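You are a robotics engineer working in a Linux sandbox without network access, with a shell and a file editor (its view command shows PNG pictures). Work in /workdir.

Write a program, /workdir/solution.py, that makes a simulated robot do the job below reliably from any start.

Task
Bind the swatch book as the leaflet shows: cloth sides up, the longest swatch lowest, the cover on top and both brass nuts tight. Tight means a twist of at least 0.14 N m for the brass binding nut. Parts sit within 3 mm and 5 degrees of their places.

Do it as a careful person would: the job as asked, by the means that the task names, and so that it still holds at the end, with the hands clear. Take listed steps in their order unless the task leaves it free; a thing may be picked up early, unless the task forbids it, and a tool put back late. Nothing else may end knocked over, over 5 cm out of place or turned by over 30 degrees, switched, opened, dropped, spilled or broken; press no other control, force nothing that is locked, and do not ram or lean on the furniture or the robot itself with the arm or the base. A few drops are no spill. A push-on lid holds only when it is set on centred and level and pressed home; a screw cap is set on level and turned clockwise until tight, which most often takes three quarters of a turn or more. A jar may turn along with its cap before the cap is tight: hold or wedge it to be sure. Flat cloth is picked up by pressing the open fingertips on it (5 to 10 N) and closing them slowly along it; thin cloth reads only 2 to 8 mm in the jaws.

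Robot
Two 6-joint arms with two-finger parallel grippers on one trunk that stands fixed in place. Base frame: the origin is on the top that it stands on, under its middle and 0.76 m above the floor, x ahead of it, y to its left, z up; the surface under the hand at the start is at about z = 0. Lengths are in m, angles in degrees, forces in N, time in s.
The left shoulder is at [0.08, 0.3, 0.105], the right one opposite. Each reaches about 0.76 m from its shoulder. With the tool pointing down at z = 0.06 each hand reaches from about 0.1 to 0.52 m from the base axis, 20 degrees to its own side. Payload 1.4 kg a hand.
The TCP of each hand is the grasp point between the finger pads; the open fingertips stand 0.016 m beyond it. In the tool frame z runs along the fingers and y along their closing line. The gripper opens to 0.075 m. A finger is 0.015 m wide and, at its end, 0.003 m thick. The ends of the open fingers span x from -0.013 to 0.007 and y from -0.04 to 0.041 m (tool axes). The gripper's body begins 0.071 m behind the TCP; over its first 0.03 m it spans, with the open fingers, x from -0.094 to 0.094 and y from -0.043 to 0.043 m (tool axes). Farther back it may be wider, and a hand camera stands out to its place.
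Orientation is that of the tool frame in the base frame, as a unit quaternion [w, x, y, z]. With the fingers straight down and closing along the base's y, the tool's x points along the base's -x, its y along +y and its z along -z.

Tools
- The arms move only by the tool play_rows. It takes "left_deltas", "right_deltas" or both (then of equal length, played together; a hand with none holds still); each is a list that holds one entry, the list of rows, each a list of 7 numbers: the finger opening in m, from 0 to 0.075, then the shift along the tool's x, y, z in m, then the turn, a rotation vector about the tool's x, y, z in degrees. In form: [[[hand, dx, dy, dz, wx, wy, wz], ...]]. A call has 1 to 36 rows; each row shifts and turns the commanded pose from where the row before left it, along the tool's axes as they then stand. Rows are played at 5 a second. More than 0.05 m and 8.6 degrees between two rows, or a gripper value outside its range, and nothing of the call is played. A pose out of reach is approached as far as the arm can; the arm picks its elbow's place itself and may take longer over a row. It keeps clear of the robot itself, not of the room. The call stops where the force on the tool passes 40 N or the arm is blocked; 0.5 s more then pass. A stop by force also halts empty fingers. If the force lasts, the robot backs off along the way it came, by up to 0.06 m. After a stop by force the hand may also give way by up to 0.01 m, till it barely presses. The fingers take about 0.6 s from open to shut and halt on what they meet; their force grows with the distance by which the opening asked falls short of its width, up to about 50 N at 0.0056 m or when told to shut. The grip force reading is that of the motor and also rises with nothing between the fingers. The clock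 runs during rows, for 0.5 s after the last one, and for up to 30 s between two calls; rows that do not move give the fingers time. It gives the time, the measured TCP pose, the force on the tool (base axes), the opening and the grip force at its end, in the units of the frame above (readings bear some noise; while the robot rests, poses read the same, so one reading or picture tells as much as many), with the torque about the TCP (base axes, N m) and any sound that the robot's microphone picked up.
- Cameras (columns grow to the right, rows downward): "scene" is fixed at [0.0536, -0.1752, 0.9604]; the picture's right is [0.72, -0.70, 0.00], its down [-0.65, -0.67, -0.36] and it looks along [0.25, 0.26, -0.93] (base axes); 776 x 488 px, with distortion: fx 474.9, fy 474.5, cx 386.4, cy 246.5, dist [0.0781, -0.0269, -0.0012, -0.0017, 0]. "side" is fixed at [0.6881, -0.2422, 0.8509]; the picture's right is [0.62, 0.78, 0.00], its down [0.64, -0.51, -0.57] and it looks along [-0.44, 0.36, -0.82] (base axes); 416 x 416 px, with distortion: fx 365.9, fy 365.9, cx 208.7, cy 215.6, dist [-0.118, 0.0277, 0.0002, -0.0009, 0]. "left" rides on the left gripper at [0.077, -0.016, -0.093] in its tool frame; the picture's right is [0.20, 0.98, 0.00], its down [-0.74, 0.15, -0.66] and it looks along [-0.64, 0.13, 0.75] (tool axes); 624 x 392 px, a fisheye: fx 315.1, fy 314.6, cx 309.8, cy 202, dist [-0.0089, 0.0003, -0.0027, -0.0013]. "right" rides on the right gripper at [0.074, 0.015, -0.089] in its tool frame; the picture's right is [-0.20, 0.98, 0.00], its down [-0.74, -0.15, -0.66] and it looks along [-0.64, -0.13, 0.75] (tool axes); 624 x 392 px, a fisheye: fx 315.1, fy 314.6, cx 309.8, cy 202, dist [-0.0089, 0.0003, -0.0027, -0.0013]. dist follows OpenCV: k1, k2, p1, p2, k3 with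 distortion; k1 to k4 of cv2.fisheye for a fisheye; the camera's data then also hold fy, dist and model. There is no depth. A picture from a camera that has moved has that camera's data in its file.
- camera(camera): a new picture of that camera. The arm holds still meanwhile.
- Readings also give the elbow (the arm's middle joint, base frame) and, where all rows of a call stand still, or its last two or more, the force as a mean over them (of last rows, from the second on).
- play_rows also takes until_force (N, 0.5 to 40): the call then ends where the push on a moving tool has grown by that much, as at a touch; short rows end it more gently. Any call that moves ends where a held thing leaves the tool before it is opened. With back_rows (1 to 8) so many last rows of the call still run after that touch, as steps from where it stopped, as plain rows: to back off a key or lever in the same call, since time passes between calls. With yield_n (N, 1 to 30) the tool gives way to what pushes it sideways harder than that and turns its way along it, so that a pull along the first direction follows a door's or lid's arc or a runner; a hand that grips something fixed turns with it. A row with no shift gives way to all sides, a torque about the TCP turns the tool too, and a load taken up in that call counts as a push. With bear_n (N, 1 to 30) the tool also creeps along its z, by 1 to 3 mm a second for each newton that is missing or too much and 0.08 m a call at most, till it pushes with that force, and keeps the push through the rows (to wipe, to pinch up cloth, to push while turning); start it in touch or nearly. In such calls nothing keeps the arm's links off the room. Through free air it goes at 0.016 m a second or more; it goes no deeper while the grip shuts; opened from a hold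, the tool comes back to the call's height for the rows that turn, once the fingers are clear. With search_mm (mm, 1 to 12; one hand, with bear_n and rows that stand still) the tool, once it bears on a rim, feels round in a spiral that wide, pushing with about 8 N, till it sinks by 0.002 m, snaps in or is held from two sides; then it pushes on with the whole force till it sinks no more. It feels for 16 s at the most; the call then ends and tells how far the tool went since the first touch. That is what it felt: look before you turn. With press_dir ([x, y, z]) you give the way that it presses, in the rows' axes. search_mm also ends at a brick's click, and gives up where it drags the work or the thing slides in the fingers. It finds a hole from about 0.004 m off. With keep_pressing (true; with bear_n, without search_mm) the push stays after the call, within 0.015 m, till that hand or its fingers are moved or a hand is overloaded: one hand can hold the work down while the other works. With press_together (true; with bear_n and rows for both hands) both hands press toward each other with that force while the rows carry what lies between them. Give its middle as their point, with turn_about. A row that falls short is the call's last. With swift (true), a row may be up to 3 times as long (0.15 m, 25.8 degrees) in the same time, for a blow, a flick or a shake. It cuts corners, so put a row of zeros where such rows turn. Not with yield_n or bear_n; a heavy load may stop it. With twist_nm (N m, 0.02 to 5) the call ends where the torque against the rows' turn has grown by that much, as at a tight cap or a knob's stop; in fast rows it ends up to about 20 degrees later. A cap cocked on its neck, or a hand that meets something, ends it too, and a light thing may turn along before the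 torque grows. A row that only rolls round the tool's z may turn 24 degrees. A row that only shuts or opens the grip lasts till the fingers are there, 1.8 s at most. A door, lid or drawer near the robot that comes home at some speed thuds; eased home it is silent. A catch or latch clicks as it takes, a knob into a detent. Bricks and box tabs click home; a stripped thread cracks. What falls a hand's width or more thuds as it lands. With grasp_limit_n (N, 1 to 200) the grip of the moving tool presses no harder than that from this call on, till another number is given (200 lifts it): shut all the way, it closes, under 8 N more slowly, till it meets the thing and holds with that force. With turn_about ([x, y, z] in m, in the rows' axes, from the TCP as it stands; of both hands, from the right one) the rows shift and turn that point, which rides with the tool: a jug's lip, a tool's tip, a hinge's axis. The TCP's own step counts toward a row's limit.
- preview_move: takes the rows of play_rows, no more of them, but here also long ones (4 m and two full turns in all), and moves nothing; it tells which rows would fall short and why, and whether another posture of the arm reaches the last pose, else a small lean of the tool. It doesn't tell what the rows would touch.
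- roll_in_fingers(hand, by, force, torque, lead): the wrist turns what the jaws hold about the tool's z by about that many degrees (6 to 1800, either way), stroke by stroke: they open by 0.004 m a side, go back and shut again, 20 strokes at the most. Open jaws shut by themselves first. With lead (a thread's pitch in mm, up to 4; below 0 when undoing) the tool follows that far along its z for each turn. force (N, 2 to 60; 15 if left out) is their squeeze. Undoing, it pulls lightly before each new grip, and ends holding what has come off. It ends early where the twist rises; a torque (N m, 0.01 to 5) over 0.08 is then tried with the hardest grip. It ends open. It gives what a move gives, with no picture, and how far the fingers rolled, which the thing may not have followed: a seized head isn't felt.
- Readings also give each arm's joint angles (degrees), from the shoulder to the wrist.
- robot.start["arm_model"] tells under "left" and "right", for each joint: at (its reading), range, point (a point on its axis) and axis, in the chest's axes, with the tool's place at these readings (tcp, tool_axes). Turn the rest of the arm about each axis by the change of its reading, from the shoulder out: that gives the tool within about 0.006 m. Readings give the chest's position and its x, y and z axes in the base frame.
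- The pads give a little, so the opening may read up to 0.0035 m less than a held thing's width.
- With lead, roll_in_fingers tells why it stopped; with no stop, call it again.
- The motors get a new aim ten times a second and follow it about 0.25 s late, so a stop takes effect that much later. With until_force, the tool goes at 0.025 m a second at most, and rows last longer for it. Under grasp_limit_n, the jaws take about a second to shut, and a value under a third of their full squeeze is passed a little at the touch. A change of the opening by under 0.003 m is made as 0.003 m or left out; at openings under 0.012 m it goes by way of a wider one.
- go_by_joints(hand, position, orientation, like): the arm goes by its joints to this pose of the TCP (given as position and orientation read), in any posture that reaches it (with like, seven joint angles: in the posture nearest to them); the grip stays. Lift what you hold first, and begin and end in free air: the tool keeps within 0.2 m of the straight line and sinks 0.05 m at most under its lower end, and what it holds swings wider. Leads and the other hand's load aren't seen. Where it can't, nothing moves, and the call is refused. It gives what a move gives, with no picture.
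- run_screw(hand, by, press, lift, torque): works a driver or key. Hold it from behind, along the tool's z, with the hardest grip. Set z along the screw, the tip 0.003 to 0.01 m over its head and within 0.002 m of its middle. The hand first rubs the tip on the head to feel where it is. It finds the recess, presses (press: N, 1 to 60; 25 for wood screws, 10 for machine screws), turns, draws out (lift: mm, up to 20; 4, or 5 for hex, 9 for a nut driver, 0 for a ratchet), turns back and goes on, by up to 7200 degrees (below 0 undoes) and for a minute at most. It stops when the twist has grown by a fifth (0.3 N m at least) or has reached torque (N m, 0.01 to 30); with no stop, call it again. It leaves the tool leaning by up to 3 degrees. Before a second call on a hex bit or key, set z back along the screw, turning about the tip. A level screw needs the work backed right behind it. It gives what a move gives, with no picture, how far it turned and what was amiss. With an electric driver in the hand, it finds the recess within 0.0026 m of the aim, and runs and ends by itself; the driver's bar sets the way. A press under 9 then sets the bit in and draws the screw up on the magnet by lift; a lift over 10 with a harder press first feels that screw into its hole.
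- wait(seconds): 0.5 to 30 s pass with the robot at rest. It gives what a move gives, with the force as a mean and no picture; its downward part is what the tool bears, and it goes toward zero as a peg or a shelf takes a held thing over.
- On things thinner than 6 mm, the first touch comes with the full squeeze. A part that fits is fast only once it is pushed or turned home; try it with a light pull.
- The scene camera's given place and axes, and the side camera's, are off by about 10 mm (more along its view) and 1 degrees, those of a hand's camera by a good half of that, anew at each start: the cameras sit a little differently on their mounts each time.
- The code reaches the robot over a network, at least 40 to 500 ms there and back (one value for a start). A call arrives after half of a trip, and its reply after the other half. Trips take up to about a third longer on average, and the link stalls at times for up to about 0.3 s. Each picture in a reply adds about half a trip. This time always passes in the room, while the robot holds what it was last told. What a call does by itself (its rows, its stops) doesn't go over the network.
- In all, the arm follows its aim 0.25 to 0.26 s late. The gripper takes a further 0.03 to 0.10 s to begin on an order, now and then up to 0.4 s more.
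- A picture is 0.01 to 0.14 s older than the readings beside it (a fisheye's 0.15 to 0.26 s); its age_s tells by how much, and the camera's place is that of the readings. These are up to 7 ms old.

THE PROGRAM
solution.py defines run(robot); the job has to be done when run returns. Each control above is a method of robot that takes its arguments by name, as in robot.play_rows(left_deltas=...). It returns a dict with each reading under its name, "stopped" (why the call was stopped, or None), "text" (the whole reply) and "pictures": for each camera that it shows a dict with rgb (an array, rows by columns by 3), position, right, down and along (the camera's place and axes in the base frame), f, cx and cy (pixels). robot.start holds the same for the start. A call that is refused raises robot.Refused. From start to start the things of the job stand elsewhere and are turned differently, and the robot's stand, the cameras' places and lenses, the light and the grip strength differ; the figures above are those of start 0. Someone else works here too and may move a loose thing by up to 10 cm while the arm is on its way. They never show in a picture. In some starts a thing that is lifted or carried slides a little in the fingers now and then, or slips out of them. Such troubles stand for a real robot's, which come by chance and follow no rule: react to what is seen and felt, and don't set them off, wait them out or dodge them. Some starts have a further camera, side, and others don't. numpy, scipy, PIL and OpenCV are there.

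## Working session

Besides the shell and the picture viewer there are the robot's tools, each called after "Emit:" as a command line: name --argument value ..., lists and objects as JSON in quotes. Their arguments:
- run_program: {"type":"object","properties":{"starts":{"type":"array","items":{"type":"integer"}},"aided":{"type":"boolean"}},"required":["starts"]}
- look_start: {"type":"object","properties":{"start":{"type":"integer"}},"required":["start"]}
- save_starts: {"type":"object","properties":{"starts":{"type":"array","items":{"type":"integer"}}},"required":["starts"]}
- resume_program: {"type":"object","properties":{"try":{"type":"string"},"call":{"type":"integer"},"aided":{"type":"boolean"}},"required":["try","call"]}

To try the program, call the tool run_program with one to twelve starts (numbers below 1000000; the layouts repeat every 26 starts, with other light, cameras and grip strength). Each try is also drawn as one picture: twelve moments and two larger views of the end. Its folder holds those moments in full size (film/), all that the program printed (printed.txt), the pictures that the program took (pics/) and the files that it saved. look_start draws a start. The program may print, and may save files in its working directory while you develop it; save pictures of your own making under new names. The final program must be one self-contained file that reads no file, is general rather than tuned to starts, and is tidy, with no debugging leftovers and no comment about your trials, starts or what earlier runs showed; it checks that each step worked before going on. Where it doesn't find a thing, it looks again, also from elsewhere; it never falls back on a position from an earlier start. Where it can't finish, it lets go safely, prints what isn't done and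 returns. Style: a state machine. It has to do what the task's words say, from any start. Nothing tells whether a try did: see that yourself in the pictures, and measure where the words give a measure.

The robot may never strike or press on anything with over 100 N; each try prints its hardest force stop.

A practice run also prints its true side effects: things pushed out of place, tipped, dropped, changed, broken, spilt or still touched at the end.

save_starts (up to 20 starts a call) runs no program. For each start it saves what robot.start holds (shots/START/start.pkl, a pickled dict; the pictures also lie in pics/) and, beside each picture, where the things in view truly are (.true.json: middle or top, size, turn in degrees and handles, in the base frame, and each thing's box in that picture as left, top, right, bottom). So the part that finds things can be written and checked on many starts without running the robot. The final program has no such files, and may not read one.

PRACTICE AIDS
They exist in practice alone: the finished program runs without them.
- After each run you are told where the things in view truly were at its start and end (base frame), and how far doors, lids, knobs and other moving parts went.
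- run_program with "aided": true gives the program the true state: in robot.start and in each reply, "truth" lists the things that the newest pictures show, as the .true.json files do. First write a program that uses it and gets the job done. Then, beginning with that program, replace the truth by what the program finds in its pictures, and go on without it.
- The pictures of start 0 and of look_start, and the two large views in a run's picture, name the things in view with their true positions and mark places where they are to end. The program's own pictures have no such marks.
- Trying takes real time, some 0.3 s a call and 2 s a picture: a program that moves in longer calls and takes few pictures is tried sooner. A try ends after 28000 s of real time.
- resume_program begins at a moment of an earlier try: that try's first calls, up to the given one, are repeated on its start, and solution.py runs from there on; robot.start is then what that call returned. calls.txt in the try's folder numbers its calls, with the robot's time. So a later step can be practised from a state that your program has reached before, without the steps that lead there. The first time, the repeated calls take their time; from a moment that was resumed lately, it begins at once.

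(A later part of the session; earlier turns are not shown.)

```bash
cd /workdir; cat src/f_binder.py
```

```text
# --------------------------------------------------------------------------------------------
# The job, as a state machine: each state does one step, checks it and returns the next state
# --------------------------------------------------------------------------------------------

PARKED = np.radians((0, -20, 95, 85, 90, 0))
VIEWPOINTS = [(side, np.radians(joints)) for side, joints in (
    ("left", (68, 8, 67, 85, 90, -25)), ("left", (55, -10, 85, 85, 90, -40)), ("left", (20, -20, 95, 85, 90, -70)),
    ("left", (-12, -20, 95, 85, 90, -100)), ("left", (-40, -15, 90, 85, 90, -110)), ("left", (-5, -20, 95, 85, 90, -10)),
    ("left", (15, -20, 95, 85, 90, 90)), ("right", (-55, -10, 85, 85, 90, 40)), ("right", (-25, -20, 95, 85, 90, -90)),
    ("right", (-10, -20, 95, 85, 90, 80)))]
VIEWPOINT_CHANGE = np.radians((-8, 5, -5, 0, 0, 7))
NUDGES = np.array([(0, 0), (0, 0), (1.5, 0), (-1.5, 0), (0, 1.5), (0, -1.5)]) * MM
MOST_SETBACKS, MOST_STROKES = 8, 45


class Binder:
    def __init__(self, robot):
        self.robot = robot
        self.arms = {side: Arm(robot, side) for side in ("left", "right")}
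        self.arm = self.arms["left"]
        self.todo = [Plate(layer) for layer in range(len(LENGTHS))] + [Nut(post) for post in (0, 1)]
        self.done = []
        self.spots, self.rests = [], []
        self.back = np.eye(4)
        self.plan = self.held = self.nut = None
        self.surveys = self.setbacks = self.presses = self.strokes = 0
        self.at_book = self.resisted = False

    def run(self):
        state = self.prepare
        while state:
            try:
                state = state()
            except (Setback, self.robot.Refused) as trouble:
                print(f"Setback with {self.part.name}: {trouble}")
                self.setbacks += 1
                state = self.recover if self.setbacks <= MOST_SETBACKS else self.give_up

    @property
    def part(self):
        return self.todo[0]

    @property
    def layers(self):
        return min(len(self.done), len(LENGTHS))

    def book(self, arm=None):
        return (arm or self.arm).jig @ self.back

    # Looking

    def use(self, arm):
        """Make this the working arm, with the other one out of the way."""
        for other in self.arms.values():
            if other is not arm:
                self.park(other)
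        self.arm = arm

    @staticmethod
    def park(arm):
        if np.abs(arm.joints - PARKED).max() > 5 * DEG:
            arm.swing(PARKED)

    def pictures_all_round(self):
        change = VIEWPOINT_CHANGE * (0, 1, -1)[self.surveys % 3]
        self.surveys += 1
        for side, joints in VIEWPOINTS:
            self.use(self.arms[side])
            self.arm.swing(joints + change)
            yield self.arm.look()
        self.park(self.arm)
        for camera in {"scene", "side"} & set(self.robot.start["pictures"]):
            yield Picture(self.robot.camera(camera=camera)["pictures"][camera])

    def is_bound(self, spot, eye):
        """Whether a sight is that of the book itself."""
        if spot.length == 0:
            places = [self.book() @ part.seat for part in self.done[len(LENGTHS):]]
        elif abs(np.sin(yaw_of(spot.frame) - yaw_of(self.book()))) < 0.2:
            places = [self.book() @ shift(x, 0, stack_top(self.layers)) for x in np.arange(-0.03, 0.13, 0.01)]
        else:
            places = []
        ray = (spot.frame - eye)[:3, 3] / spot.distance
        return any(np.linalg.norm(np.cross(ray, (place - eye)[:3, 3])) < 8 * MM + 0.025 * spot.distance
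                   and (spot.distance > 0.28 or spot.frame[2, 3] < place[2, 3] + 20 * MM) for place in places)

    def notice(self, picture, finders, height=0.012):
        """Note the loose parts in a picture; nearer sights overrule farther ones."""
        seen = []
        for spot in (spot for find in finders for spot in find(picture, height)):
            if spot.frame[0, 3] > LEAFLET_FOOT + 0.045 or self.is_bound(spot, picture.eye):
                continue
            same = [old for old in self.spots if (old.length == 0) == (spot.length == 0)
                    and apart(old.frame, spot.frame) < 0.015 + 0.04 * max(old.distance, spot.distance)]
            if not any(old in seen or (np.isnan(old.length), old.distance) < (np.isnan(spot.length), spot.distance)
                       for old in same):
                self.spots = [old for old in self.spots if old not in same] + [spot]
                seen.append(spot)
        return seen

    def forget(self, frame):
        self.spots = [spot for spot in self.spots
                      if apart(spot.frame, frame) > 0.03 or spot.mismatch(self.part) == np.inf]

    def see_book(self, picture, parts):
        """Calibrate on the jig, and measure the posts: the book's back has some play in it."""
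        arm, camera = self.arm, inverse(picture.eye)
        hiding = [] if self.held is None else [carry(inverse(arm.mount) @ self.held, self.part.body)]
        bound = [carry(camera @ self.book() @ part.seat, part.body) for part in parts]
        fit = picture.fit(jig_outline, camera @ arm.jig, spread(DEG, DEG, 4 * MM, 3 * MM), 6, picture.without(*hiding, *bound))
        if fit.share() > 0.65 and fit.count() > 30:
            arm.learn(picture, fit)
        layers = min(len(parts), len(LENGTHS))
        outline = partial(posts_outline, stack_top(layers), range(len(parts) - layers, len(HOLES)))
        mask = picture.without(*hiding)
        guess = inverse(picture.eye) @ self.book()
        start = picture.best_shift(outline, guess, np.eye(3)[:2], 4 * MM, 0.5 * MM, mask)
        doubt = spread(0.1 * DEG, DEG, 2 * MM, 0.2 * MM)
        fit = max((picture.fit(outline, guess, doubt, 3, mask, frame) for frame in (guess, start)), key=lambda fit: fit.score)
        if fit.share() > 0.65 and fit.count() > 14:
            seen = inverse(arm.jig) @ picture.eye @ fit.in_camera @ shift(z=POST_TOP)
            self.back = levelled(seen, 0)
        return fit

    def see_held(self):
        """Measure how the part lies in the fingers; it may have slid or swung between the pads."""
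        arm, part = self.arm, self.part
        picture = arm.look()
        guess, pads = inverse(arm.mount) @ self.held, inverse(self.held) @ shift(z=10 * MM)
        lever = adjoint(pads)
        doubt = lever @ np.diag(np.square([2 * DEG, 20 * DEG, 1.5 * DEG, 15 * MM, 1.5 * MM, 15 * MM])) @ lever.T
        starts = [guess] + [picture.best_shift(part.outline, guess @ pads @ turn(y=swing * DEG) @ inverse(pads),
                                               pads[:3, [0, 2]].T, 12 * MM, MM) for swing in (0, -7, 7, -15, 15, -25, 25)]
        fit = max((picture.fit(part.outline, guess, doubt, 4, start=start) for start in starts), key=lambda fit: fit.score)
        if not (self.is_holding() and part.shows(fit)):
            raise Setback("it is not in the fingers as it should be")
        self.held = arm.mount @ fit.in_camera
        return picture

    def is_holding(self):
        return self.arm.jaws == 0 and abs(self.arm.opening - self.part.width) < 5 * MM

    # Planning

    def obstacles(self, apart_from):
        """What is known to stand on the bench, save the part at this frame."""
        points = [carry(self.arm.jig @ shift(JIG_MIDDLE), patch((-0.125, 0.125), 0.043))] + self.rests
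        points += [spot.footprint() for spot in self.spots if apart(spot.frame, apart_from) > 10 * MM]
        points += [arm.points[0] + patch((-0.06, 0.04), 0.1) for arm in self.arms.values()]
        return cKDTree(np.vstack(points)[:, :2])

    def entry(self, arm, held):
        """Where the part is when it just touches the tips of its posts; None if the arm cannot work there."""
        part = self.part
        seat = self.book(arm) @ part.seat
        if tilt_of(seat @ inverse(held) @ DOWNWARD) > 28 * DEG:
            return None
        for yaw in sweep(arm, seat, held)[:-8] if isinstance(part, Nut) else [yaw_of(seat)]:
            entry = flat(*seat[:2, 3], POST_TOP + part.height, yaw)
            if arm.reaches(levelled(entry, seat[2, 3]) @ inverse(held), shift(z=0.03) @ entry @ inverse(held)):
                return entry
        return None

    def pickups(self, frame, arms, obstacles):
        part = self.part
        for turned, grip in part.grips(frame, obstacles):
            for arm in arms:
                if arm.reaches(turned @ grip, view_of(part, turned, grip), shift(z=0.07) @ turned @ grip):
                    yield Plan(arm, turned, grip)

    def direct_plan(self, frame, arms, obstacles):
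        return next((plan for plan in self.pickups(frame, arms, obstacles)
                     if self.entry(plan.arm, inverse(plan.grip)) is not None), None)

    def stopover(self, arm, held, obstacles):
        """A free place on the bench where this arm can set the part down and from where it can be bound."""
        part, jig = self.part, arm.jig
        yaws = [yaw_of(jig)] if isinstance(part, Plate) else np.arange(0, 360, 45) * DEG
        places = [flat(x, y, part.height, yaw) @ shift(-part.middle)
                  for x, y, yaw in product(np.arange(0.15, 0.47, 0.015), np.arange(-0.1, 0.4, 0.02), yaws)]
        rooms = [min(clearance(carry(place, part.footprint), obstacles), 35 * MM) for place in places]
        for index in np.argsort([0.05 * apart(place, jig) - room for place, room in zip(places, rooms)]):
            tool = places[index] @ inverse(held)
            if (rooms[index] > 10 * MM and arm.reaches(tool, shift(z=0.08) @ tool)
                    and self.direct_plan(places[index], self.arms.values(), obstacles)):
                return places[index]
        return None

    def plan_for(self, frame, *choices):
        """A direct plan, from the first choice of arms that has one, or else one with a stopover."""
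        obstacles = self.obstacles(frame)
        for arms in choices:
            if plan := self.direct_plan(frame, arms, obstacles):
                return plan
        for plan in islice(self.pickups(frame, choices[-1], obstacles), 6):
            plan.stopover = self.stopover(plan.arm, inverse(plan.grip), obstacles)
            if plan.stopover is not None:
                return plan
        self.forget(frame)
        raise Setback("no arm can take it from where it lies")

    # States: getting ready

    def prepare(self):
        for arm in self.arms.values():
            if not arm.learn_mount(arm.picture_from(self.robot.start["pictures"][arm.side])):
                self.park(arm)
                arm.learn_mount(arm.look())
        return self.locate_jig

    def locate_jig(self):
        for picture in chain([Picture(self.robot.start["pictures"]["scene"])], self.pictures_all_round()):
            if fit := find_jig(picture):
                for arm in self.arms.values():
                    arm.first_jig = levelled(picture.eye @ fit.in_camera, 0)
                self.calibrate_on_jig(self.arms["left"])
                return self.survey
        raise Setback("the jig is not to be seen")

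    def calibrate_on_jig(self, arm):
        self.use(arm)
        views = [(x, y, yaw + back) for back in (0, 180) for x, y, yaw in ((0, 0, 0), (0.01, 0.03, 35), (0.01, -0.03, -30))]
        for x, y, yaw in views:
            view = arm.jig @ flat(x + 0.1 * (abs(yaw) > 90), y, 0.11, yaw * DEG) @ DOWNWARD
            if arm.jig_sights < 3 and arm.reaches(view):
                arm.swing_to(view)
                picture = arm.look()
                if fit := find_jig(picture):
                    arm.learn(picture, fit)
        if not arm.jig_sights:
            raise Setback("the jig is not where it seemed to be")

    def survey(self):
        """Look all round: at first for the whole kit, later only for the part that is missing."""
        if self.setbacks > MOST_SETBACKS / 2:
            self.spots = []
        from_scratch = not self.spots
        for picture in self.pictures_all_round():
            self.notice(picture, (find_plates, find_nuts))
            found = any(spot.mismatch(self.part) < 6 * MM for spot in self.spots)
            if found and (not from_scratch or sum(np.isfinite(spot.length) for spot in self.spots) >= len(self.todo)):
                break
        if all(spot.mismatch(self.part) == np.inf for spot in self.spots):
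            raise Setback("it is not to be seen")
        return self.choose

    # States: fetching a part

    def choose(self):
        if not self.todo:
            return self.finish
        spot = min(self.spots, key=lambda spot: spot.mismatch(self.part) + 0.01 * spot.distance, default=None)
        if spot is None or spot.mismatch(self.part) == np.inf:
            return self.survey
        self.plan = self.plan_for(spot.frame if spot.distance < 0.28 else levelled(spot.frame, self.part.levels[-1]),
                                  self.arms.values())
        return self.approach

    def approach(self):
        """Look at the part from close by: it may be another one, or have been moved."""
        part, plan, arm = self.part, self.plan, self.plan.arm
        if plan.stopover is None and not arm.jig_sights:
            self.calibrate_on_jig(arm)
        self.use(arm)
        arm.jaws = part.gap
        arm.swing_to(view_of(part, plan.frame, plan.grip))
        picture = arm.look()
        self.forget(plan.frame)
        seen = self.notice(picture, [part.find], max(0.012, plan.frame[2, 3] - 0.004))
        spot = min((spot for spot in seen if spot.mismatch(part) < 6 * MM), key=lambda spot: apart(spot.frame, plan.frame), default=None)
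        if spot is None:
            raise Setback("it is not where it was seen")
        if apart(spot.frame, plan.frame) > 0.04:
            return self.choose
        spot.frame = self.measure(picture, spot.frame, ROUGHLY)
        self.plan = self.plan_for(spot.frame, [arm], self.arms.values())
        nearby = np.linalg.norm(untwist(inverse(self.plan.grip) @ inverse(self.plan.frame) @ arm.tool)[:3]) < 35 * DEG
        return self.grasp if self.plan.arm is arm and nearby else self.approach

    def measure(self, picture, frame, doubt):
        """The part's pose from a near picture; one that lies level also calibrates the arm."""
        part, guess = self.part, inverse(picture.eye) @ frame
        starts = guess, picture.best_shift(part.outline, guess, np.eye(3)[:2], 8 * MM, MM)
        fit = max((picture.fit(part.outline, guess, doubt, 5, start=start) for start in starts), key=lambda fit: fit.score)
        if not part.shows(fit):
            raise Setback("it is no longer under the hand")
        frame = picture.eye @ fit.in_camera
        level = min(part.levels, key=lambda level: abs(level - frame[2, 3]))
        if abs(level - frame[2, 3]) < 7 * MM and tilt_of(frame) < 6 * DEG:
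            self.arm.learn(picture, fit, level)
            frame = picture.eye @ fit.in_camera
            if abs(level - frame[2, 3]) < 3 * MM and tilt_of(frame) < 3 * DEG:
                frame = levelled(frame, (level + frame[2, 3]) / 2)
        return frame

    def grasp(self):
        arm, part, plan = self.arm, self.part, self.plan
        arm.glide(shift(z=0.035) @ plan.frame @ plan.grip, shift(z=0.018) @ plan.frame @ plan.grip, hold=2)
        frame = self.measure(arm.look(), plan.frame, spread(DEG, DEG, 4 * MM, 2 * MM))
        arm.glide(shift(z=0.012) @ frame @ plan.grip, frame @ plan.grip, step=4 * MM)
        self.forget(frame)
        arm.set_jaws(0.0, grasp_limit_n=part.squeeze)
        if not self.is_holding():
            raise Setback("the fingers did not close on it")
        self.held = inverse(arm.tool) @ frame
        if isinstance(part, Plate) and frame[2, 3] > REST_TOP:
            self.rests.append(carry(frame @ shift(part.middle), patch((-0.04, 0.04), 0.042)))
        arm.glide(shift(z=0.01) @ arm.tool, arm.raised(), step=0.015)
        return self.line_up if plan.stopover is None else self.set_down

    def set_down(self):
        """Put the part on a free place of the bench, to be taken anew."""
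        arm, part = self.arm, self.part
        self.see_held()
        place = self.stopover(arm, self.held, self.obstacles(shift(-1)))
        if place is None:
            raise Setback("there is no free place for it")
        arm.swing_to(shift(z=0.075) @ place @ inverse(self.held))
        self.see_held()
        self.lower_and_let_go(place, 0.0)
        arm.glide(arm.raised())
        self.notice(arm.look(), [part.find])
        if all(spot.mismatch(part) > 6 * MM or apart(spot.frame, place) > 0.03 for spot in self.spots):
            self.spots.append(Spot(part.length, place, 0.2))
        return self.choose

    def lower_and_let_go(self, place, floor):
        """Lower the part onto its place, or as near as the fingertips allow above this height."""
        arm = self.arm
        tool = place @ inverse(self.held)
        tool = shift(z=max(0.0, floor - fingertip_height(tool))) @ tool
        arm.glide(blend(tool, arm.tool, 0.25), step=6 * MM, hold=0)
        arm.glide(tool, step=3 * MM)
        arm.set_jaws(self.part.width + 12 * MM)
        self.held = None

    # States: binding it

    def line_up(self):
        """Carry the part to beside its posts, where the camera sees past it, and measure both."""
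        arm, part = self.arm, self.part
        picture = self.see_held()
        entry = self.entry(arm, self.held)
        if entry is None:
            return self.set_down
        mask = picture.without(carry(inverse(arm.mount) @ self.held, part.body))
        posts = np.array([(HOLES[post] + x, y, z) for post in part.posts for x, y in ((-5 * MM, 0), (5 * MM, 0), (0, -5 * MM), (0, 5 * MM))
                          for z in (POST_TOP - 10 * MM, POST_TOP)])

        def worth(offset):
            pixels = picture.project(carry(inverse(beside(offset) @ arm.mount) @ self.book(), posts))
            return picture.sample(mask, pixels, cv2.INTER_NEAREST).mean() - 4 * np.hypot(*offset)

        def beside(offset):
            return entry @ shift(*offset, 14 * MM) @ inverse(self.held)

        offsets = sorted(product((-0.03, -0.015, 0, 0.015, 0.03), np.arange(-0.06, 0.061, 0.01)), key=worth, reverse=True)
        view = beside(next(offset for offset in offsets if arm.reaches(beside(offset), shift(z=0.015) @ beside(offset))))
        arm.swing_to(shift(z=0.015) @ view)
        self.at_book = True
        arm.glide(view, step=8 * MM, hold=2)
        self.see_book(self.see_held(), self.done)
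        return self.thread

    def thread(self):
        """Lower the part over the tips of its posts, and see that they have entered it."""
        arm, part = self.arm, self.part
        for nudge in NUDGES:
            entry = self.entry(arm, self.held)
            if entry is None:
                return self.set_down

            def above(height):
                return entry @ shift(*nudge, height) @ inverse(self.held)

            arm.glide(above(10 * MM), above(4 * MM), step=8 * MM)
            self.see_held()
            arm.settle(above(3 * MM))
            arm.glide(above(-5.5 * MM), step=1.5 * MM, hold=2)
            self.see_held()
            bores = carry(arm.tool @ self.held, [(x, 0, -part.height) for x in part.bores])
            if bores[:, 2].max() < POST_TOP - 2.5 * MM:
                return self.lay_down if isinstance(part, Plate) else self.screw_down
            arm.glide(shift(z=12 * MM) @ arm.tool, step=4 * MM)
        raise Setback("it does not go onto the posts")

    def lay_down(self):
        self.lower_and_let_go(self.book() @ self.part.seat, stack_top(self.layers) + 0.5 * MM)
        return self.inspect

    def view_book(self, grip):
        """Draw the open hand back from the book and take a picture of the part's place."""
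        arm, part = self.arm, self.part
        arm.jaws = part.gap
        view = view_of(part, self.book() @ part.seat, grip)
        arm.glide(shift(z=max(0.0, view[2, 3] - arm.tool[2, 3])) @ arm.tool, view, hold=2)
        return arm.look()

    def lies_flat(self, picture):
        """Whether the plate's ends show at its place, and its holes round the feet of the posts."""
        part, guess = self.part, inverse(picture.eye) @ self.book() @ self.part.seat
        starts = guess, picture.best_shift(part.outline, guess, np.eye(3)[:2], 1.5 * MM, 0.5 * MM)
        doubt = spread(0.3 * DEG, 0.7 * DEG, 0.8 * MM, 0.4 * MM)
        fit = max((picture.fit(part.outline, guess, doubt, 3, start=start) for start in starts), key=lambda fit: fit.score)
        error = np.abs(carry(inverse(guess) @ fit.in_camera, part.body) - part.body).max(0)
        return all(error < (3 * MM, 4 * MM, 2.5 * MM)) and min(fit.share("hole 0", "hole 1"), fit.share("spine", "end")) > 0.4

    def inspect(self):
        part = self.part
        picture = self.view_book(self.plan.grip)
        self.see_book(picture, self.done + [part])
        if self.lies_flat(picture):
            return self.tick_off()
        loose = self.notice(picture, [find_plates], stack_top(self.layers) + 5 * MM)
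        if self.presses >= 2 or any(spot.mismatch(part) < 6 * MM for spot in loose):
            self.at_book = False
            raise Setback("it is not in its place")
        return self.press

    def press(self):
        """Push a plate that hangs on the posts down, with a fingertip on either side of them."""
        arm = self.arm
        self.presses += 1
        tool = self.book() @ self.part.seat @ shift(-self.part.middle, 0, 0) @ self.plan.grip
        tool = shift(z=self.part.seat[2, 3] + MM - fingertip_height(tool)) @ tool
        arm.jaws = 32 * MM
        arm.glide(shift(z=POST_TOP - self.part.seat[2, 3] + 15 * MM) @ tool)
        arm.follow(arm.straight(tool, step=4 * MM), until_force=12)
        arm.glide(shift(z=POST_TOP - self.part.seat[2, 3] + 15 * MM) @ tool)
        return self.inspect

    def tick_off(self):
        self.done.append(self.todo.pop(0))
        self.setbacks = self.presses = self.strokes = 0
        self.at_book = self.resisted = False
        return self.choose

    # States: screwing a nut on

    def turn_nut(self, step, most, twist_nm):
        """Turn the held nut clockwise about its post; tell whether the twist rose."""
        arm = self.arm
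        self.strokes += 1
        if self.strokes > MOST_STROKES:
            raise Setback("it does not run down the post")
        nut = arm.tool @ self.held
        nut = levelled(nut, nut[2, 3] - 0.5 * MM)
        yaws = sweep(arm, nut, self.held)
        room = wrapped(yaw_of(nut) - yaws.mean()) + np.ptp(yaws) / 2
        angles = -np.arange(step, min(room, most) + step / 2, step)
        tools = [nut @ flat(0, 0, THREAD_PITCH * angle / (2 * np.pi), angle) @ inverse(self.held) for angle in angles]
        return not arm.follow(arm.straight(*tools), 2, twist_nm=twist_nm)

    def screw_down(self):
        self.resisted = self.turn_nut(8 * DEG, 2 * np.pi, 0.2)
        return self.regrip

    def regrip(self):
        """Let go of the nut, turn the wrist back and take it again."""
        arm, part = self.arm, self.part
        nut = arm.tool @ self.held
        nut = levelled(nut, max(nut[2, 3], part.seat[2, 3]))
        self.held = None
        arm.let_go(part.width + 14 * MM)
        grip, yaws = part.turning_grip(arm, nut)
        first = yaws.mean() + wrapped(yaw_of(nut) - yaws.mean())
        tools = [flat(*nut[:3, 3], yaw) @ grip for yaw in np.linspace(first, yaws[0], int(abs(yaws[0] - first) / (18 * DEG)) + 2)]
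        path = arm.straight(*tools, angle=19 * DEG)
        if not arm.follow(path, 2, swift=True):
            raise Setback("the open fingers were stopped beside it")
        arm.retrim(path[-1])
        seated = self.resisted and nut[2, 3] < part.seat[2, 3] + 2.5 * MM
        arm.set_jaws(0.0, grasp_limit_n=part.firm_squeeze if seated else part.light_squeeze)
        picture = arm.look()
        guess = inverse(picture.eye) @ flat(*nut[:3, 3], yaws[0])
        fit = picture.fit(part.outline, guess, spread(DEG, 0.1 * DEG, 2 * MM, 1.5 * MM), 6)
        if not (self.is_holding() and part.shows(fit)):
            raise Setback("it is not on its post")
        self.held = arm.mount @ fit.in_camera
        return self.tighten if seated else self.screw_down

    def tighten(self):
        if not self.turn_nut(2 * DEG, 60 * DEG, 0.25):
            self.resisted = False
            return self.regrip
        self.nut = self.arm.tool @ self.held
        self.held = None
        self.arm.let_go(self.part.gap)
        self.arm.glide(self.arm.raised(), step=0.01)
        return self.tick_off()

    # States: ending

    def recover(self):
        arm = self.arm
        if self.held is not None and self.is_holding():
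            arm.glide(arm.raised(), step=8 * MM)
            return self.set_down
        self.held = None
        arm.let_go(self.part.gap)
        arm.glide(arm.raised(), step=8 * MM)
        if not self.arms["left"].jig_sights:
            return self.locate_jig
        if self.at_book and isinstance(self.part, Plate):
            return self.inspect
        self.notice(arm.look(), [self.part.find])
        return self.choose

    def give_up(self):
        print("Not done:", ", ".join(part.name for part in self.todo))

    def finish(self):
        self.use(None)


def run(robot):
    Binder(robot).run()
```

```bash
cd /workdir; cat dev/log.py dev/dbg.py dev/lenient.py dev/off.py dev/ed.py dev/plan1.py dev/t7.py; ls runs | tail -30
```

```text
# ---- dev logging
import copy, os
STATES = 'prepare locate_jig survey choose approach grasp set_down line_up thread lay_down inspect press screw_down regrip tighten recover give_up finish'.split()
RECORD = None
MOST_SETBACKS = 4
class Proxy:
    def __init__(s, robot, n=0): s.r, s.n, s.start, s.Refused, s.t, s.truth, s.pics = robot, n, robot.start, robot.Refused, 0, [], 0
    def __getattr__(s, name):
        def call(**k):
            s.n += 1; r = getattr(s.r, name)(**k); s.t = r.get('t', s.t)
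            if RECORD: pickle.dump((s.n, name, {a: b for a, b in k.items() if 'deltas' not in a}, {**r, 'pictures': {c: {**p, 'rgb': None} for c, p in r.get('pictures', {}).items()}}), RECORD); RECORD.flush()
            if name == 'camera': s.truth = r.get('truth', [])
            elif r['stopped'] or [x for x in extra(r) if x.strip()]: say('    !', s.n, name, {a: b for a, b in k.items() if 'deltas' not in a}, ' / '.join(extra(r))[:300])
            return r
        return call
def checkpoint(B, name):
    robot = B.robot; B.robot = None
    for a in B.arms.values(): a.robot = None; a.reply = {k: v for k, v in a.reply.items() if k not in ('pictures', 'arm_model')}
    os.makedirs('cp', exist_ok=True); pickle.dump((name, B), open(f'cp/{robot.n}.pkl', 'wb'))
    B.robot = robot
    for a in B.arms.values(): a.robot = robot
def wrap(cls, name, before=None, after=None):
    if not hasattr(cls, name): return
    f = getattr(cls, name)
    def g(self, *a, **k):
        if before: before(self, *a)
        try: r = f(self, *a, **k)
        except Setback as e:
            if name in STATES and after is None and before is not clear: say('  SETBACK', e)
            raise
        if after: after(self, r, *a)
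        return r
    g.__name__ = name; setattr(cls, name, g)
def enter(name):
    def before(B):
        say(f"{B.robot.t:6.1f} #{B.robot.n} {name} [{len(B.done)}] {B.arm.side}")
        if not os.environ.get('REPLAY'): checkpoint(B, name)
    return before
for n in STATES: wrap(Binder, n, enter(n))
def truly(B):
    out = []
    for x in B.robot.truth:
        if B.todo and (B.part.length and abs(x['size'][0] - B.part.length) < .002 and 'swatch' in x['name'] or not B.part.length and 'binding nut' in x['name']):
            out.append(f"TRUE({x['centre'][0]*1e3:.0f} {x['centre'][1]*1e3:.0f} {x['centre'][2]*1e3:.0f} yaw {x['yaw']:.0f} tilt {x['tilt']})")
    return ' '.join(out)
def mid(B, T): return where(T @ shift(B.part.middle, 0, -B.part.height / 2))
LAST = {}
wrap(Picture, 'fit', None, lambda p, r, *a: LAST.setdefault('fits', []).append(r) if len(LAST.get('fits', [])) < 500 else None)
def clear(*a): LAST['fits'] = []
def best(): return max(LAST['fits'], key=lambda f: f.score)
wrap(Binder, 'notice', None, lambda B, r, *a: say('    seen', ' '.join(f"{s.length*1e3:.0f}@({s.frame[0,3]*1e3:.0f},{s.frame[1,3]*1e3:.0f},{s.frame[2,3]*1e3:.0f},{np.degrees(yaw_of(s.frame)):.0f})" for s in r)))
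wrap(Binder, 'plan_for', None, lambda B, r, *a: say('    plan', r.arm.side, where(r.frame), 'SR'[int(r.grip[0,0] > 0)], round(np.degrees(np.arcsin(-r.grip[2,0]))), '' if r.stopover is None else 'via ' + where(r.stopover)))
wrap(Binder, 'measure', clear, lambda B, r, *a: say('    measure', mid(B, r), shares(best()), truly(B)))
wrap(Binder, 'see_held', clear, lambda B, r: say('    held', show(B.plan.grip @ B.held @ shift(B.part.middle)).replace('[', f'[mid {B.part.middle*1e3:.0f}: '), 'at', show(inverse(B.book() @ B.part.seat) @ B.arm.tool @ B.held), shares(best()), f"op {B.arm.opening*1e3:.1f}", truly(B)))
wrap(Binder, 'see_book', clear, lambda B, r, *a: say('    book', where(B.arm.jig), 'back', show(B.back), shares(LAST['fits'][0]), shares(r)))
wrap(Arm, 'settle', None, lambda A, r, goal, *a: say('    settled', show(inverse(goal) @ A.tool), 'trim', np.degrees(A.trim)))
_tick = Binder.tick_off
def tick(B):
    say('    DONE', B.part.name); return _tick(B)
Binder.tick_off = tick
wrap(Binder, 'lies_flat', clear, lambda B, r, p: say('    flat', r, shares(best()), show(inverse(B.book() @ B.part.seat) @ p.eye @ best().in_camera), truly(B)))
def turned(B, r, *a):
    A = B.arm; say('    turned', r, show(inverse(B.book() @ B.part.seat) @ levelled(A.tool @ B.held, (A.tool @ B.held)[2,3]) @ turn(z=yaw_of(B.book()) - yaw_of(A.tool @ B.held))), f'j6 {np.degrees(A.joints[5]):.0f}', 'F', A.force, 'M', A.reply[f'{A.side}_wrist_torque'], f'op {A.opening*1e3:.1f}', A.reply[f'{A.side}_grip_force'])
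wrap(Binder, 'turn_nut', None, turned)
def regripped(B, r):
    A = B.arm; N = A.tool @ B.held; say('    regripped', where(inverse(B.book() @ B.part.seat) @ N), show(pinch(0, Nut.depth, 0, 0) @ B.held), shares(LAST['fits'][-1]), f'op {A.opening*1e3:.1f}', truly(B))
wrap(Binder, 'regrip', clear, regripped)
import types
_m = sys.modules['sol'] = types.ModuleType('sol')
for _n in 'Binder Arm Plate Nut Plan Spot Fit Picture plate_outline'.split():
    globals()[_n].__module__ = 'sol'; setattr(_m, _n, globals()[_n])
RESUME = None
def run(robot):
    global RECORD
    if not os.environ.get('REPLAY'):
        RECORD = open('replies.pkl', 'wb'); pickle.dump((0, 'start', {}, robot.start), RECORD)
    if RESUME:
        name, B = pickle.load(open(RESUME, 'rb')); B.robot = Proxy(robot, int(os.path.basename(RESUME)[:-4]))
        for a in B.arms.values(): a.robot = B.robot
        B.prepare = getattr(B, name)
        _cp = checkpoint
        def first():
            del B.prepare; return getattr(B, name)
        B.prepare = first
    else: B = Binder(Proxy(robot))
    B.run(); say('END', B.robot.t, B.robot.n)

import pickle, time, sys, os
np.set_printoptions(precision=2, suppress=True, linewidth=200)
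LOG = sys.stdout if os.environ.get('REPLAY') else open('log.txt', 'w', buffering=1)
def say(*a): print(*a, file=LOG)
def show(T): v = untwist(T); return f"[{v[3]*1e3:.1f} {v[4]*1e3:.1f} {v[5]*1e3:.1f} | {np.degrees(v[0]):.1f} {np.degrees(v[1]):.1f} {np.degrees(v[2]):.1f}]"
def where(T): return f"({T[0,3]*1e3:.1f} {T[1,3]*1e3:.1f} {T[2,3]*1e3:.1f} yaw {np.degrees(yaw_of(T)):.1f} tilt {np.degrees(T[0,2]):.1f} {np.degrees(T[1,2]):.1f})"
def shares(f): return ' '.join(f"{k}:{f.matched[k]}/{f.visible[k]}" for k in f.matched)
def overlay(name, picture, *items, k=2):
    im = cv2.resize(picture.data['rgb'][..., ::-1], None, fx=k, fy=k, interpolation=cv2.INTER_CUBIC)
    for (outline, T), col in zip(items, ((0,255,0),(255,0,255),(255,255,0),(0,0,255))*9):
        X = np.vstack(list(outline(inverse(T)[:3,3]).values()))[:, :3]
        for u in picture.project(carry(T, X)):
            x, y = ((u+.5)*k-.5).round().astype(int); im[max(y,0):max(y+2,0), max(x,0):max(x+2,0)] = col
    cv2.imwrite(name+'.jpg', im)
def extra(r):
    return [x for x in r['text'].split('\n') if not any(x.startswith(k) for k in ('t:','left_','right_','chest','taken','left joints','right joints'))]
def true_of(robot, key, camera='left'):
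    r = robot.camera(camera=camera); return [(x['centre'], x['yaw'], x['tilt']) for x in r.get('truth', []) if key in x['name']]
_flat = Binder.lies_flat
Binder.lies_flat = lambda B, p: _flat(B, p) or any(abs(x['size'][0] - B.part.length) < .002 and 'swatch' in x['name'] and abs(x['centre'][2] + .002 - B.part.seat[2,3]) < .0016 and abs(x['centre'][0] - .28) < .005 for x in B.robot.truth)
"""offline access to a run: exec the library + dev logging, load checkpoints, replay replies"""
import os, sys, glob, json, pickle
os.environ['REPLAY']='1'
exec(compile(''.join(open(f).read() for f in sorted(glob.glob('/workdir/src/*.py'))+['/workdir/dev/dbg.py','/workdir/dev/log.py']),'lib_all','exec'))
def folder(run): return glob.glob(f'/workdir/runs/{run}*')[0] if not os.path.isdir(f'/workdir/runs/{run}') else f'/workdir/runs/{run}'
def cp(run, n):
    have=sorted(int(os.path.basename(f)[:-4]) for f in glob.glob(folder(run)+'/cp/*.pkl')); n=max(k for k in have if k<=n)
    name,B=pickle.load(open(folder(run)+f'/cp/{n}.pkl','rb')); return name,B,n
def pic(run, file, B, opening=.075):
    d=json.load(open(folder(run)+f'/pics/{file}.json')); d['rgb']=cv2.imread(folder(run)+f'/pics/{file}.png')[...,::-1].copy()
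    side=file.split('_')[1]
    if side not in B.arms: return Picture(d)
    a=B.arms[side]; read=camera_pose(d)@inverse(a.nominal_mount); a.joints=a.solve(read,a.posture(read)[0],a.chain)[0]; a.opening=opening; B.arm=a
    return a.picture_from(d)
class Replay:
    class Refused(Exception): pass
    def __init__(s, run, n=0):
        s.dir=folder(run); f=open(s.dir+'/replies.pkl','rb'); s.R=[]
        try:
            while True: s.R.append(pickle.load(f))
        except EOFError: pass
        s.start=s.R.pop(0)[3]; files=[f for f in sorted(glob.glob(s.dir+'/pics/*.png')) if not os.path.basename(f).startswith('000')]
        cams=[r for r in s.R if r[1]=='camera']; s.files={r[0]:f for r,f in zip(cams,files)}; s.seek(n)
    def seek(s,n): s.i=sum(r[0]<=n for r in s.R)
    def __getattr__(s, name):
        def call(**k):
            if s.i>=len(s.R): raise SystemExit('replay ended')
            n,what,args,r=s.R[s.i]
            if name=='camera':
                while what!='camera':
                    for a in s.B.arms.values(): a.take(r)
                    s.i+=1; n,what,args,r=s.R[s.i]
                s.i+=1; c=args['camera']
                if c!=k['camera']: raise SystemExit(f'replay diverged at {n}')
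                return {**r,'pictures':{c:{**r['pictures'][c],'rgb':cv2.imread(s.files[n])[...,::-1].copy()}}}
            if what=='camera': return [x for x in s.R[:s.i] if x[1]!='camera'][-1][3]
            s.i+=1; return r
        return call
def resume(run, n=None):
    if n is None: R=Replay(run); B=Binder(Proxy(R)); R.B=B; return B.prepare,B
    name,B,n=cp(run,n); R=Replay(run,n); R.B=B; B.robot=Proxy(R,n)
    for a in B.arms.values(): a.robot=B.robot
    return getattr(B,name),B
def steps(state, count):
    for _ in range(count):
        state=state()
        if not state: break
    return state
def at(run, n):
    """Binder and picture of camera call n"""
    R=Replay(run); n=min(x[0] for x in R.R if x[0]>=n and x[1]=='camera'); name,B,k=cp(run,n-1); B.robot=Proxy(R,n)
    for a in B.arms.values():
        a.robot=B.robot; last=[x for x in R.R if x[0]<n and x[1]!='camera']
        if last: a.take(last[-1][3])
    _,_,args,r=[x for x in R.R if x[0]==n][0]; c=args['camera']; d={**r['pictures'][c],'rgb':cv2.imread(R.files[n])[...,::-1].copy()}; B.robot.truth=r.get('truth',[])
    if c not in B.arms: return B,Picture(d)
    B.arm=B.arms[c]; return B,B.arm.picture_from(d)
def view(p,*items,name='a',k=2):
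    overlay('/tmp/ov',p,*items,k=k); cv2.imwrite(f'/workdir/v/{name}.png',cv2.imread('/tmp/ov.jpg'))
def sub(path, old, new, count=1):
    s=open(path).read(); assert s.count(old)==count,(path,old,s.count(old)); open(path,'w').write(s.replace(old,new))
A,P,C,D,E_,F,L='src/a_head.py','src/b_picture.py','src/c_find.py','src/d_arm.py','src/e_parts.py','src/f_binder.py','dev/log.py'
def between(path, start, end, new):
    s=open(path).read(); i=s.index(start); j=s.index(end,i+1); open(path,'w').write(s[:i]+new+s[j:])
import sys,pickle,time; sys.path.insert(0,'/workdir/dev')
from lib import *
from base import load, truth
class R: Refused=KeyError
order='blue beige green yellow red grey teal orange cover'.split()
for s in (2,4,8,9,18,20,24):
    T=truth(s); r=R(); r.start=load(s); B=Binder(r); t0=time.time()
    rest=[x['centre'][1] for x in T if 'beige' in x['name'] or 'green' in x['name']]
    f=find_jig(p:=Picture(r.start['pictures']['scene'])); jy=(p.eye@f.in_camera)[1,3]-JIG_MIDDLE
    jy={25:.01,11:.11}.get(s, .19 if s in (17,18,23) else .06 if jy<.1 else .16)
    for a in B.arms.values(): a.first_jig=flat(.28,jy+JIG_MIDDLE,0,-90*DEG)
    S=[]
    for n in order:
        x=[x for x in T if (n+' canvas' in x['name'] or n=='cover' and 'book cover' in x['name'])]
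        S.append(Spot(x[0]['size'][0],flat(*x[0]['centre'][:2],.017,x[0]['yaw']*DEG)@shift(-x[0]['size'][0]/2-SPINE),.2) if x else None)
    S+=[Spot(0.0,flat(*x['centre'][:2],.014,0),.2) for x in T if 'binding nut' in x['name']]
    B.spots=[x for x in S if x]; out=[]
    for sp in S:
        if sp:
            try:
                pl=B.plan_for(sp.frame,B.arms.values()); g=pl.grip
                if sp.length: o=pl.arm.side[0]+'SR'[int(g[0,0]>0)]+f"{np.degrees(np.arcsin(-g[2,0])):.0f}".replace('-0','0'); B.rests.append(carry(sp.frame@shift(B.part.middle),patch((-.04,.04),.042)))
                else: o=pl.arm.side[0]+f"{np.degrees(yaw_of(pl.frame)):.0f}p{np.degrees(np.arcsin(-g[2,0])):.0f}/{len(sweep(pl.arm,B.book(pl.arm)@B.part.seat,inverse(g)))}"
                if pl.stopover is not None: o+=f">{pl.stopover[0,3]:.2f},{pl.stopover[1,3]:.2f}"
            except Setback as e: o='X'
            B.spots=[x for x in B.spots if x is not sp]
        else: o='?'
        out.append(o.ljust(6)); B.tick_off()
    print('%2d %.2f'%(s,jy),'|'.join(out),f"{time.time()-t0:.1f}s")
exec(open('/workdir/dev/off.py').read())
sys.path.insert(0,'/workdir/dev'); import base, types
m=types.ModuleType('lib'); m.Picture=Picture; sys.modules['lib']=m
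P=[(n,p,T) for n,p,T in pickle.load(open('/tmp/pics.pkl','rb'))]
name,B,n=cp('011_start1',31)
for f in sorted(glob.glob('runs/011_start1/pics/*.png'))[4:36]:
    f=os.path.basename(f)[:-4]
    if int(f[:3]) in range(44,72): continue
    P.append(('1.'+f,pic('011_start1',f,B),base.truth(1)))
rows=[]
hole_end = partial(plate_outline, LENGTHS[-1], with_end=False)
runs = [run[::2] for run in hole_end(None).values()]
for name,picture,T in P:
    sw=[x for x in T if abs(x['size'][1]-.055)<.001 and x['size'][2]<.0045]
    for frame in LevelView(picture, .012).search(runs, np.arange(0, 360, 3) * DEG, 14):
        guess = inverse(picture.eye) @ frame
        fit = picture.fit(hole_end, guess, ROUGHLY, picture.reach(guess, 3 * MM))
        face = Face(picture, fit.in_camera, (-45, 165), (-26, 27))
        cloth = (np.abs(face.x) < 33) & (face.y > -12) & (face.y < 23)
        F=picture.eye@fit.in_camera; L=0
        for x in sw:
            o=flat(*x['centre'],x['yaw']*DEG)@shift(-SPINE-x['size'][0]/2)
            if apart(o,F)<.022 and abs(wrapped(yaw_of(o)-yaw_of(F)))<.15: L=x['size'][0]
        hs=[]
        for x in HOLES:
            distance = np.hypot(face.x - x / MM, face.y) * MM
            ring = (distance > HOLE_RADIUS + 2.5 * MM) & (distance < HOLE_RADIUS + 5.5 * MM); d=face.difference(ring)
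            hs.append((d[distance < 0.7 * HOLE_RADIUS].max()-1)/np.percentile(d[ring],75))
        end = np.fmin(face.cloth_end(19, 24), face.cloth_end(0, 13) + LABEL)
        rows.append((name,L*1e3,(end-SPINE)*1e3,fit.share('near'),fit.share('far'),fit.share('spine'),fit.share('hole 0','hole 1'),np.percentile(face.difference(cloth)[cloth], 80),min(hs),F[:3,3]*1e3,np.linalg.norm(fit.in_camera[:3,3])))
pickle.dump(rows,open('/tmp/rows7.pkl','wb'))
005_start0
006_start0
007_start0
007_start26
007_start52
008_start0
008_start1
008_start2
008_start26
008_start3
008_start4
008_start5
008_start6
009_start10
009_start12
009_start16
009_start19
009_start25
009_start3
010_start0
010_start1
010_start2
010_start25
011_start1
012_start0
012_start1
012_start18
012_start2
012_start25
012_start4
```

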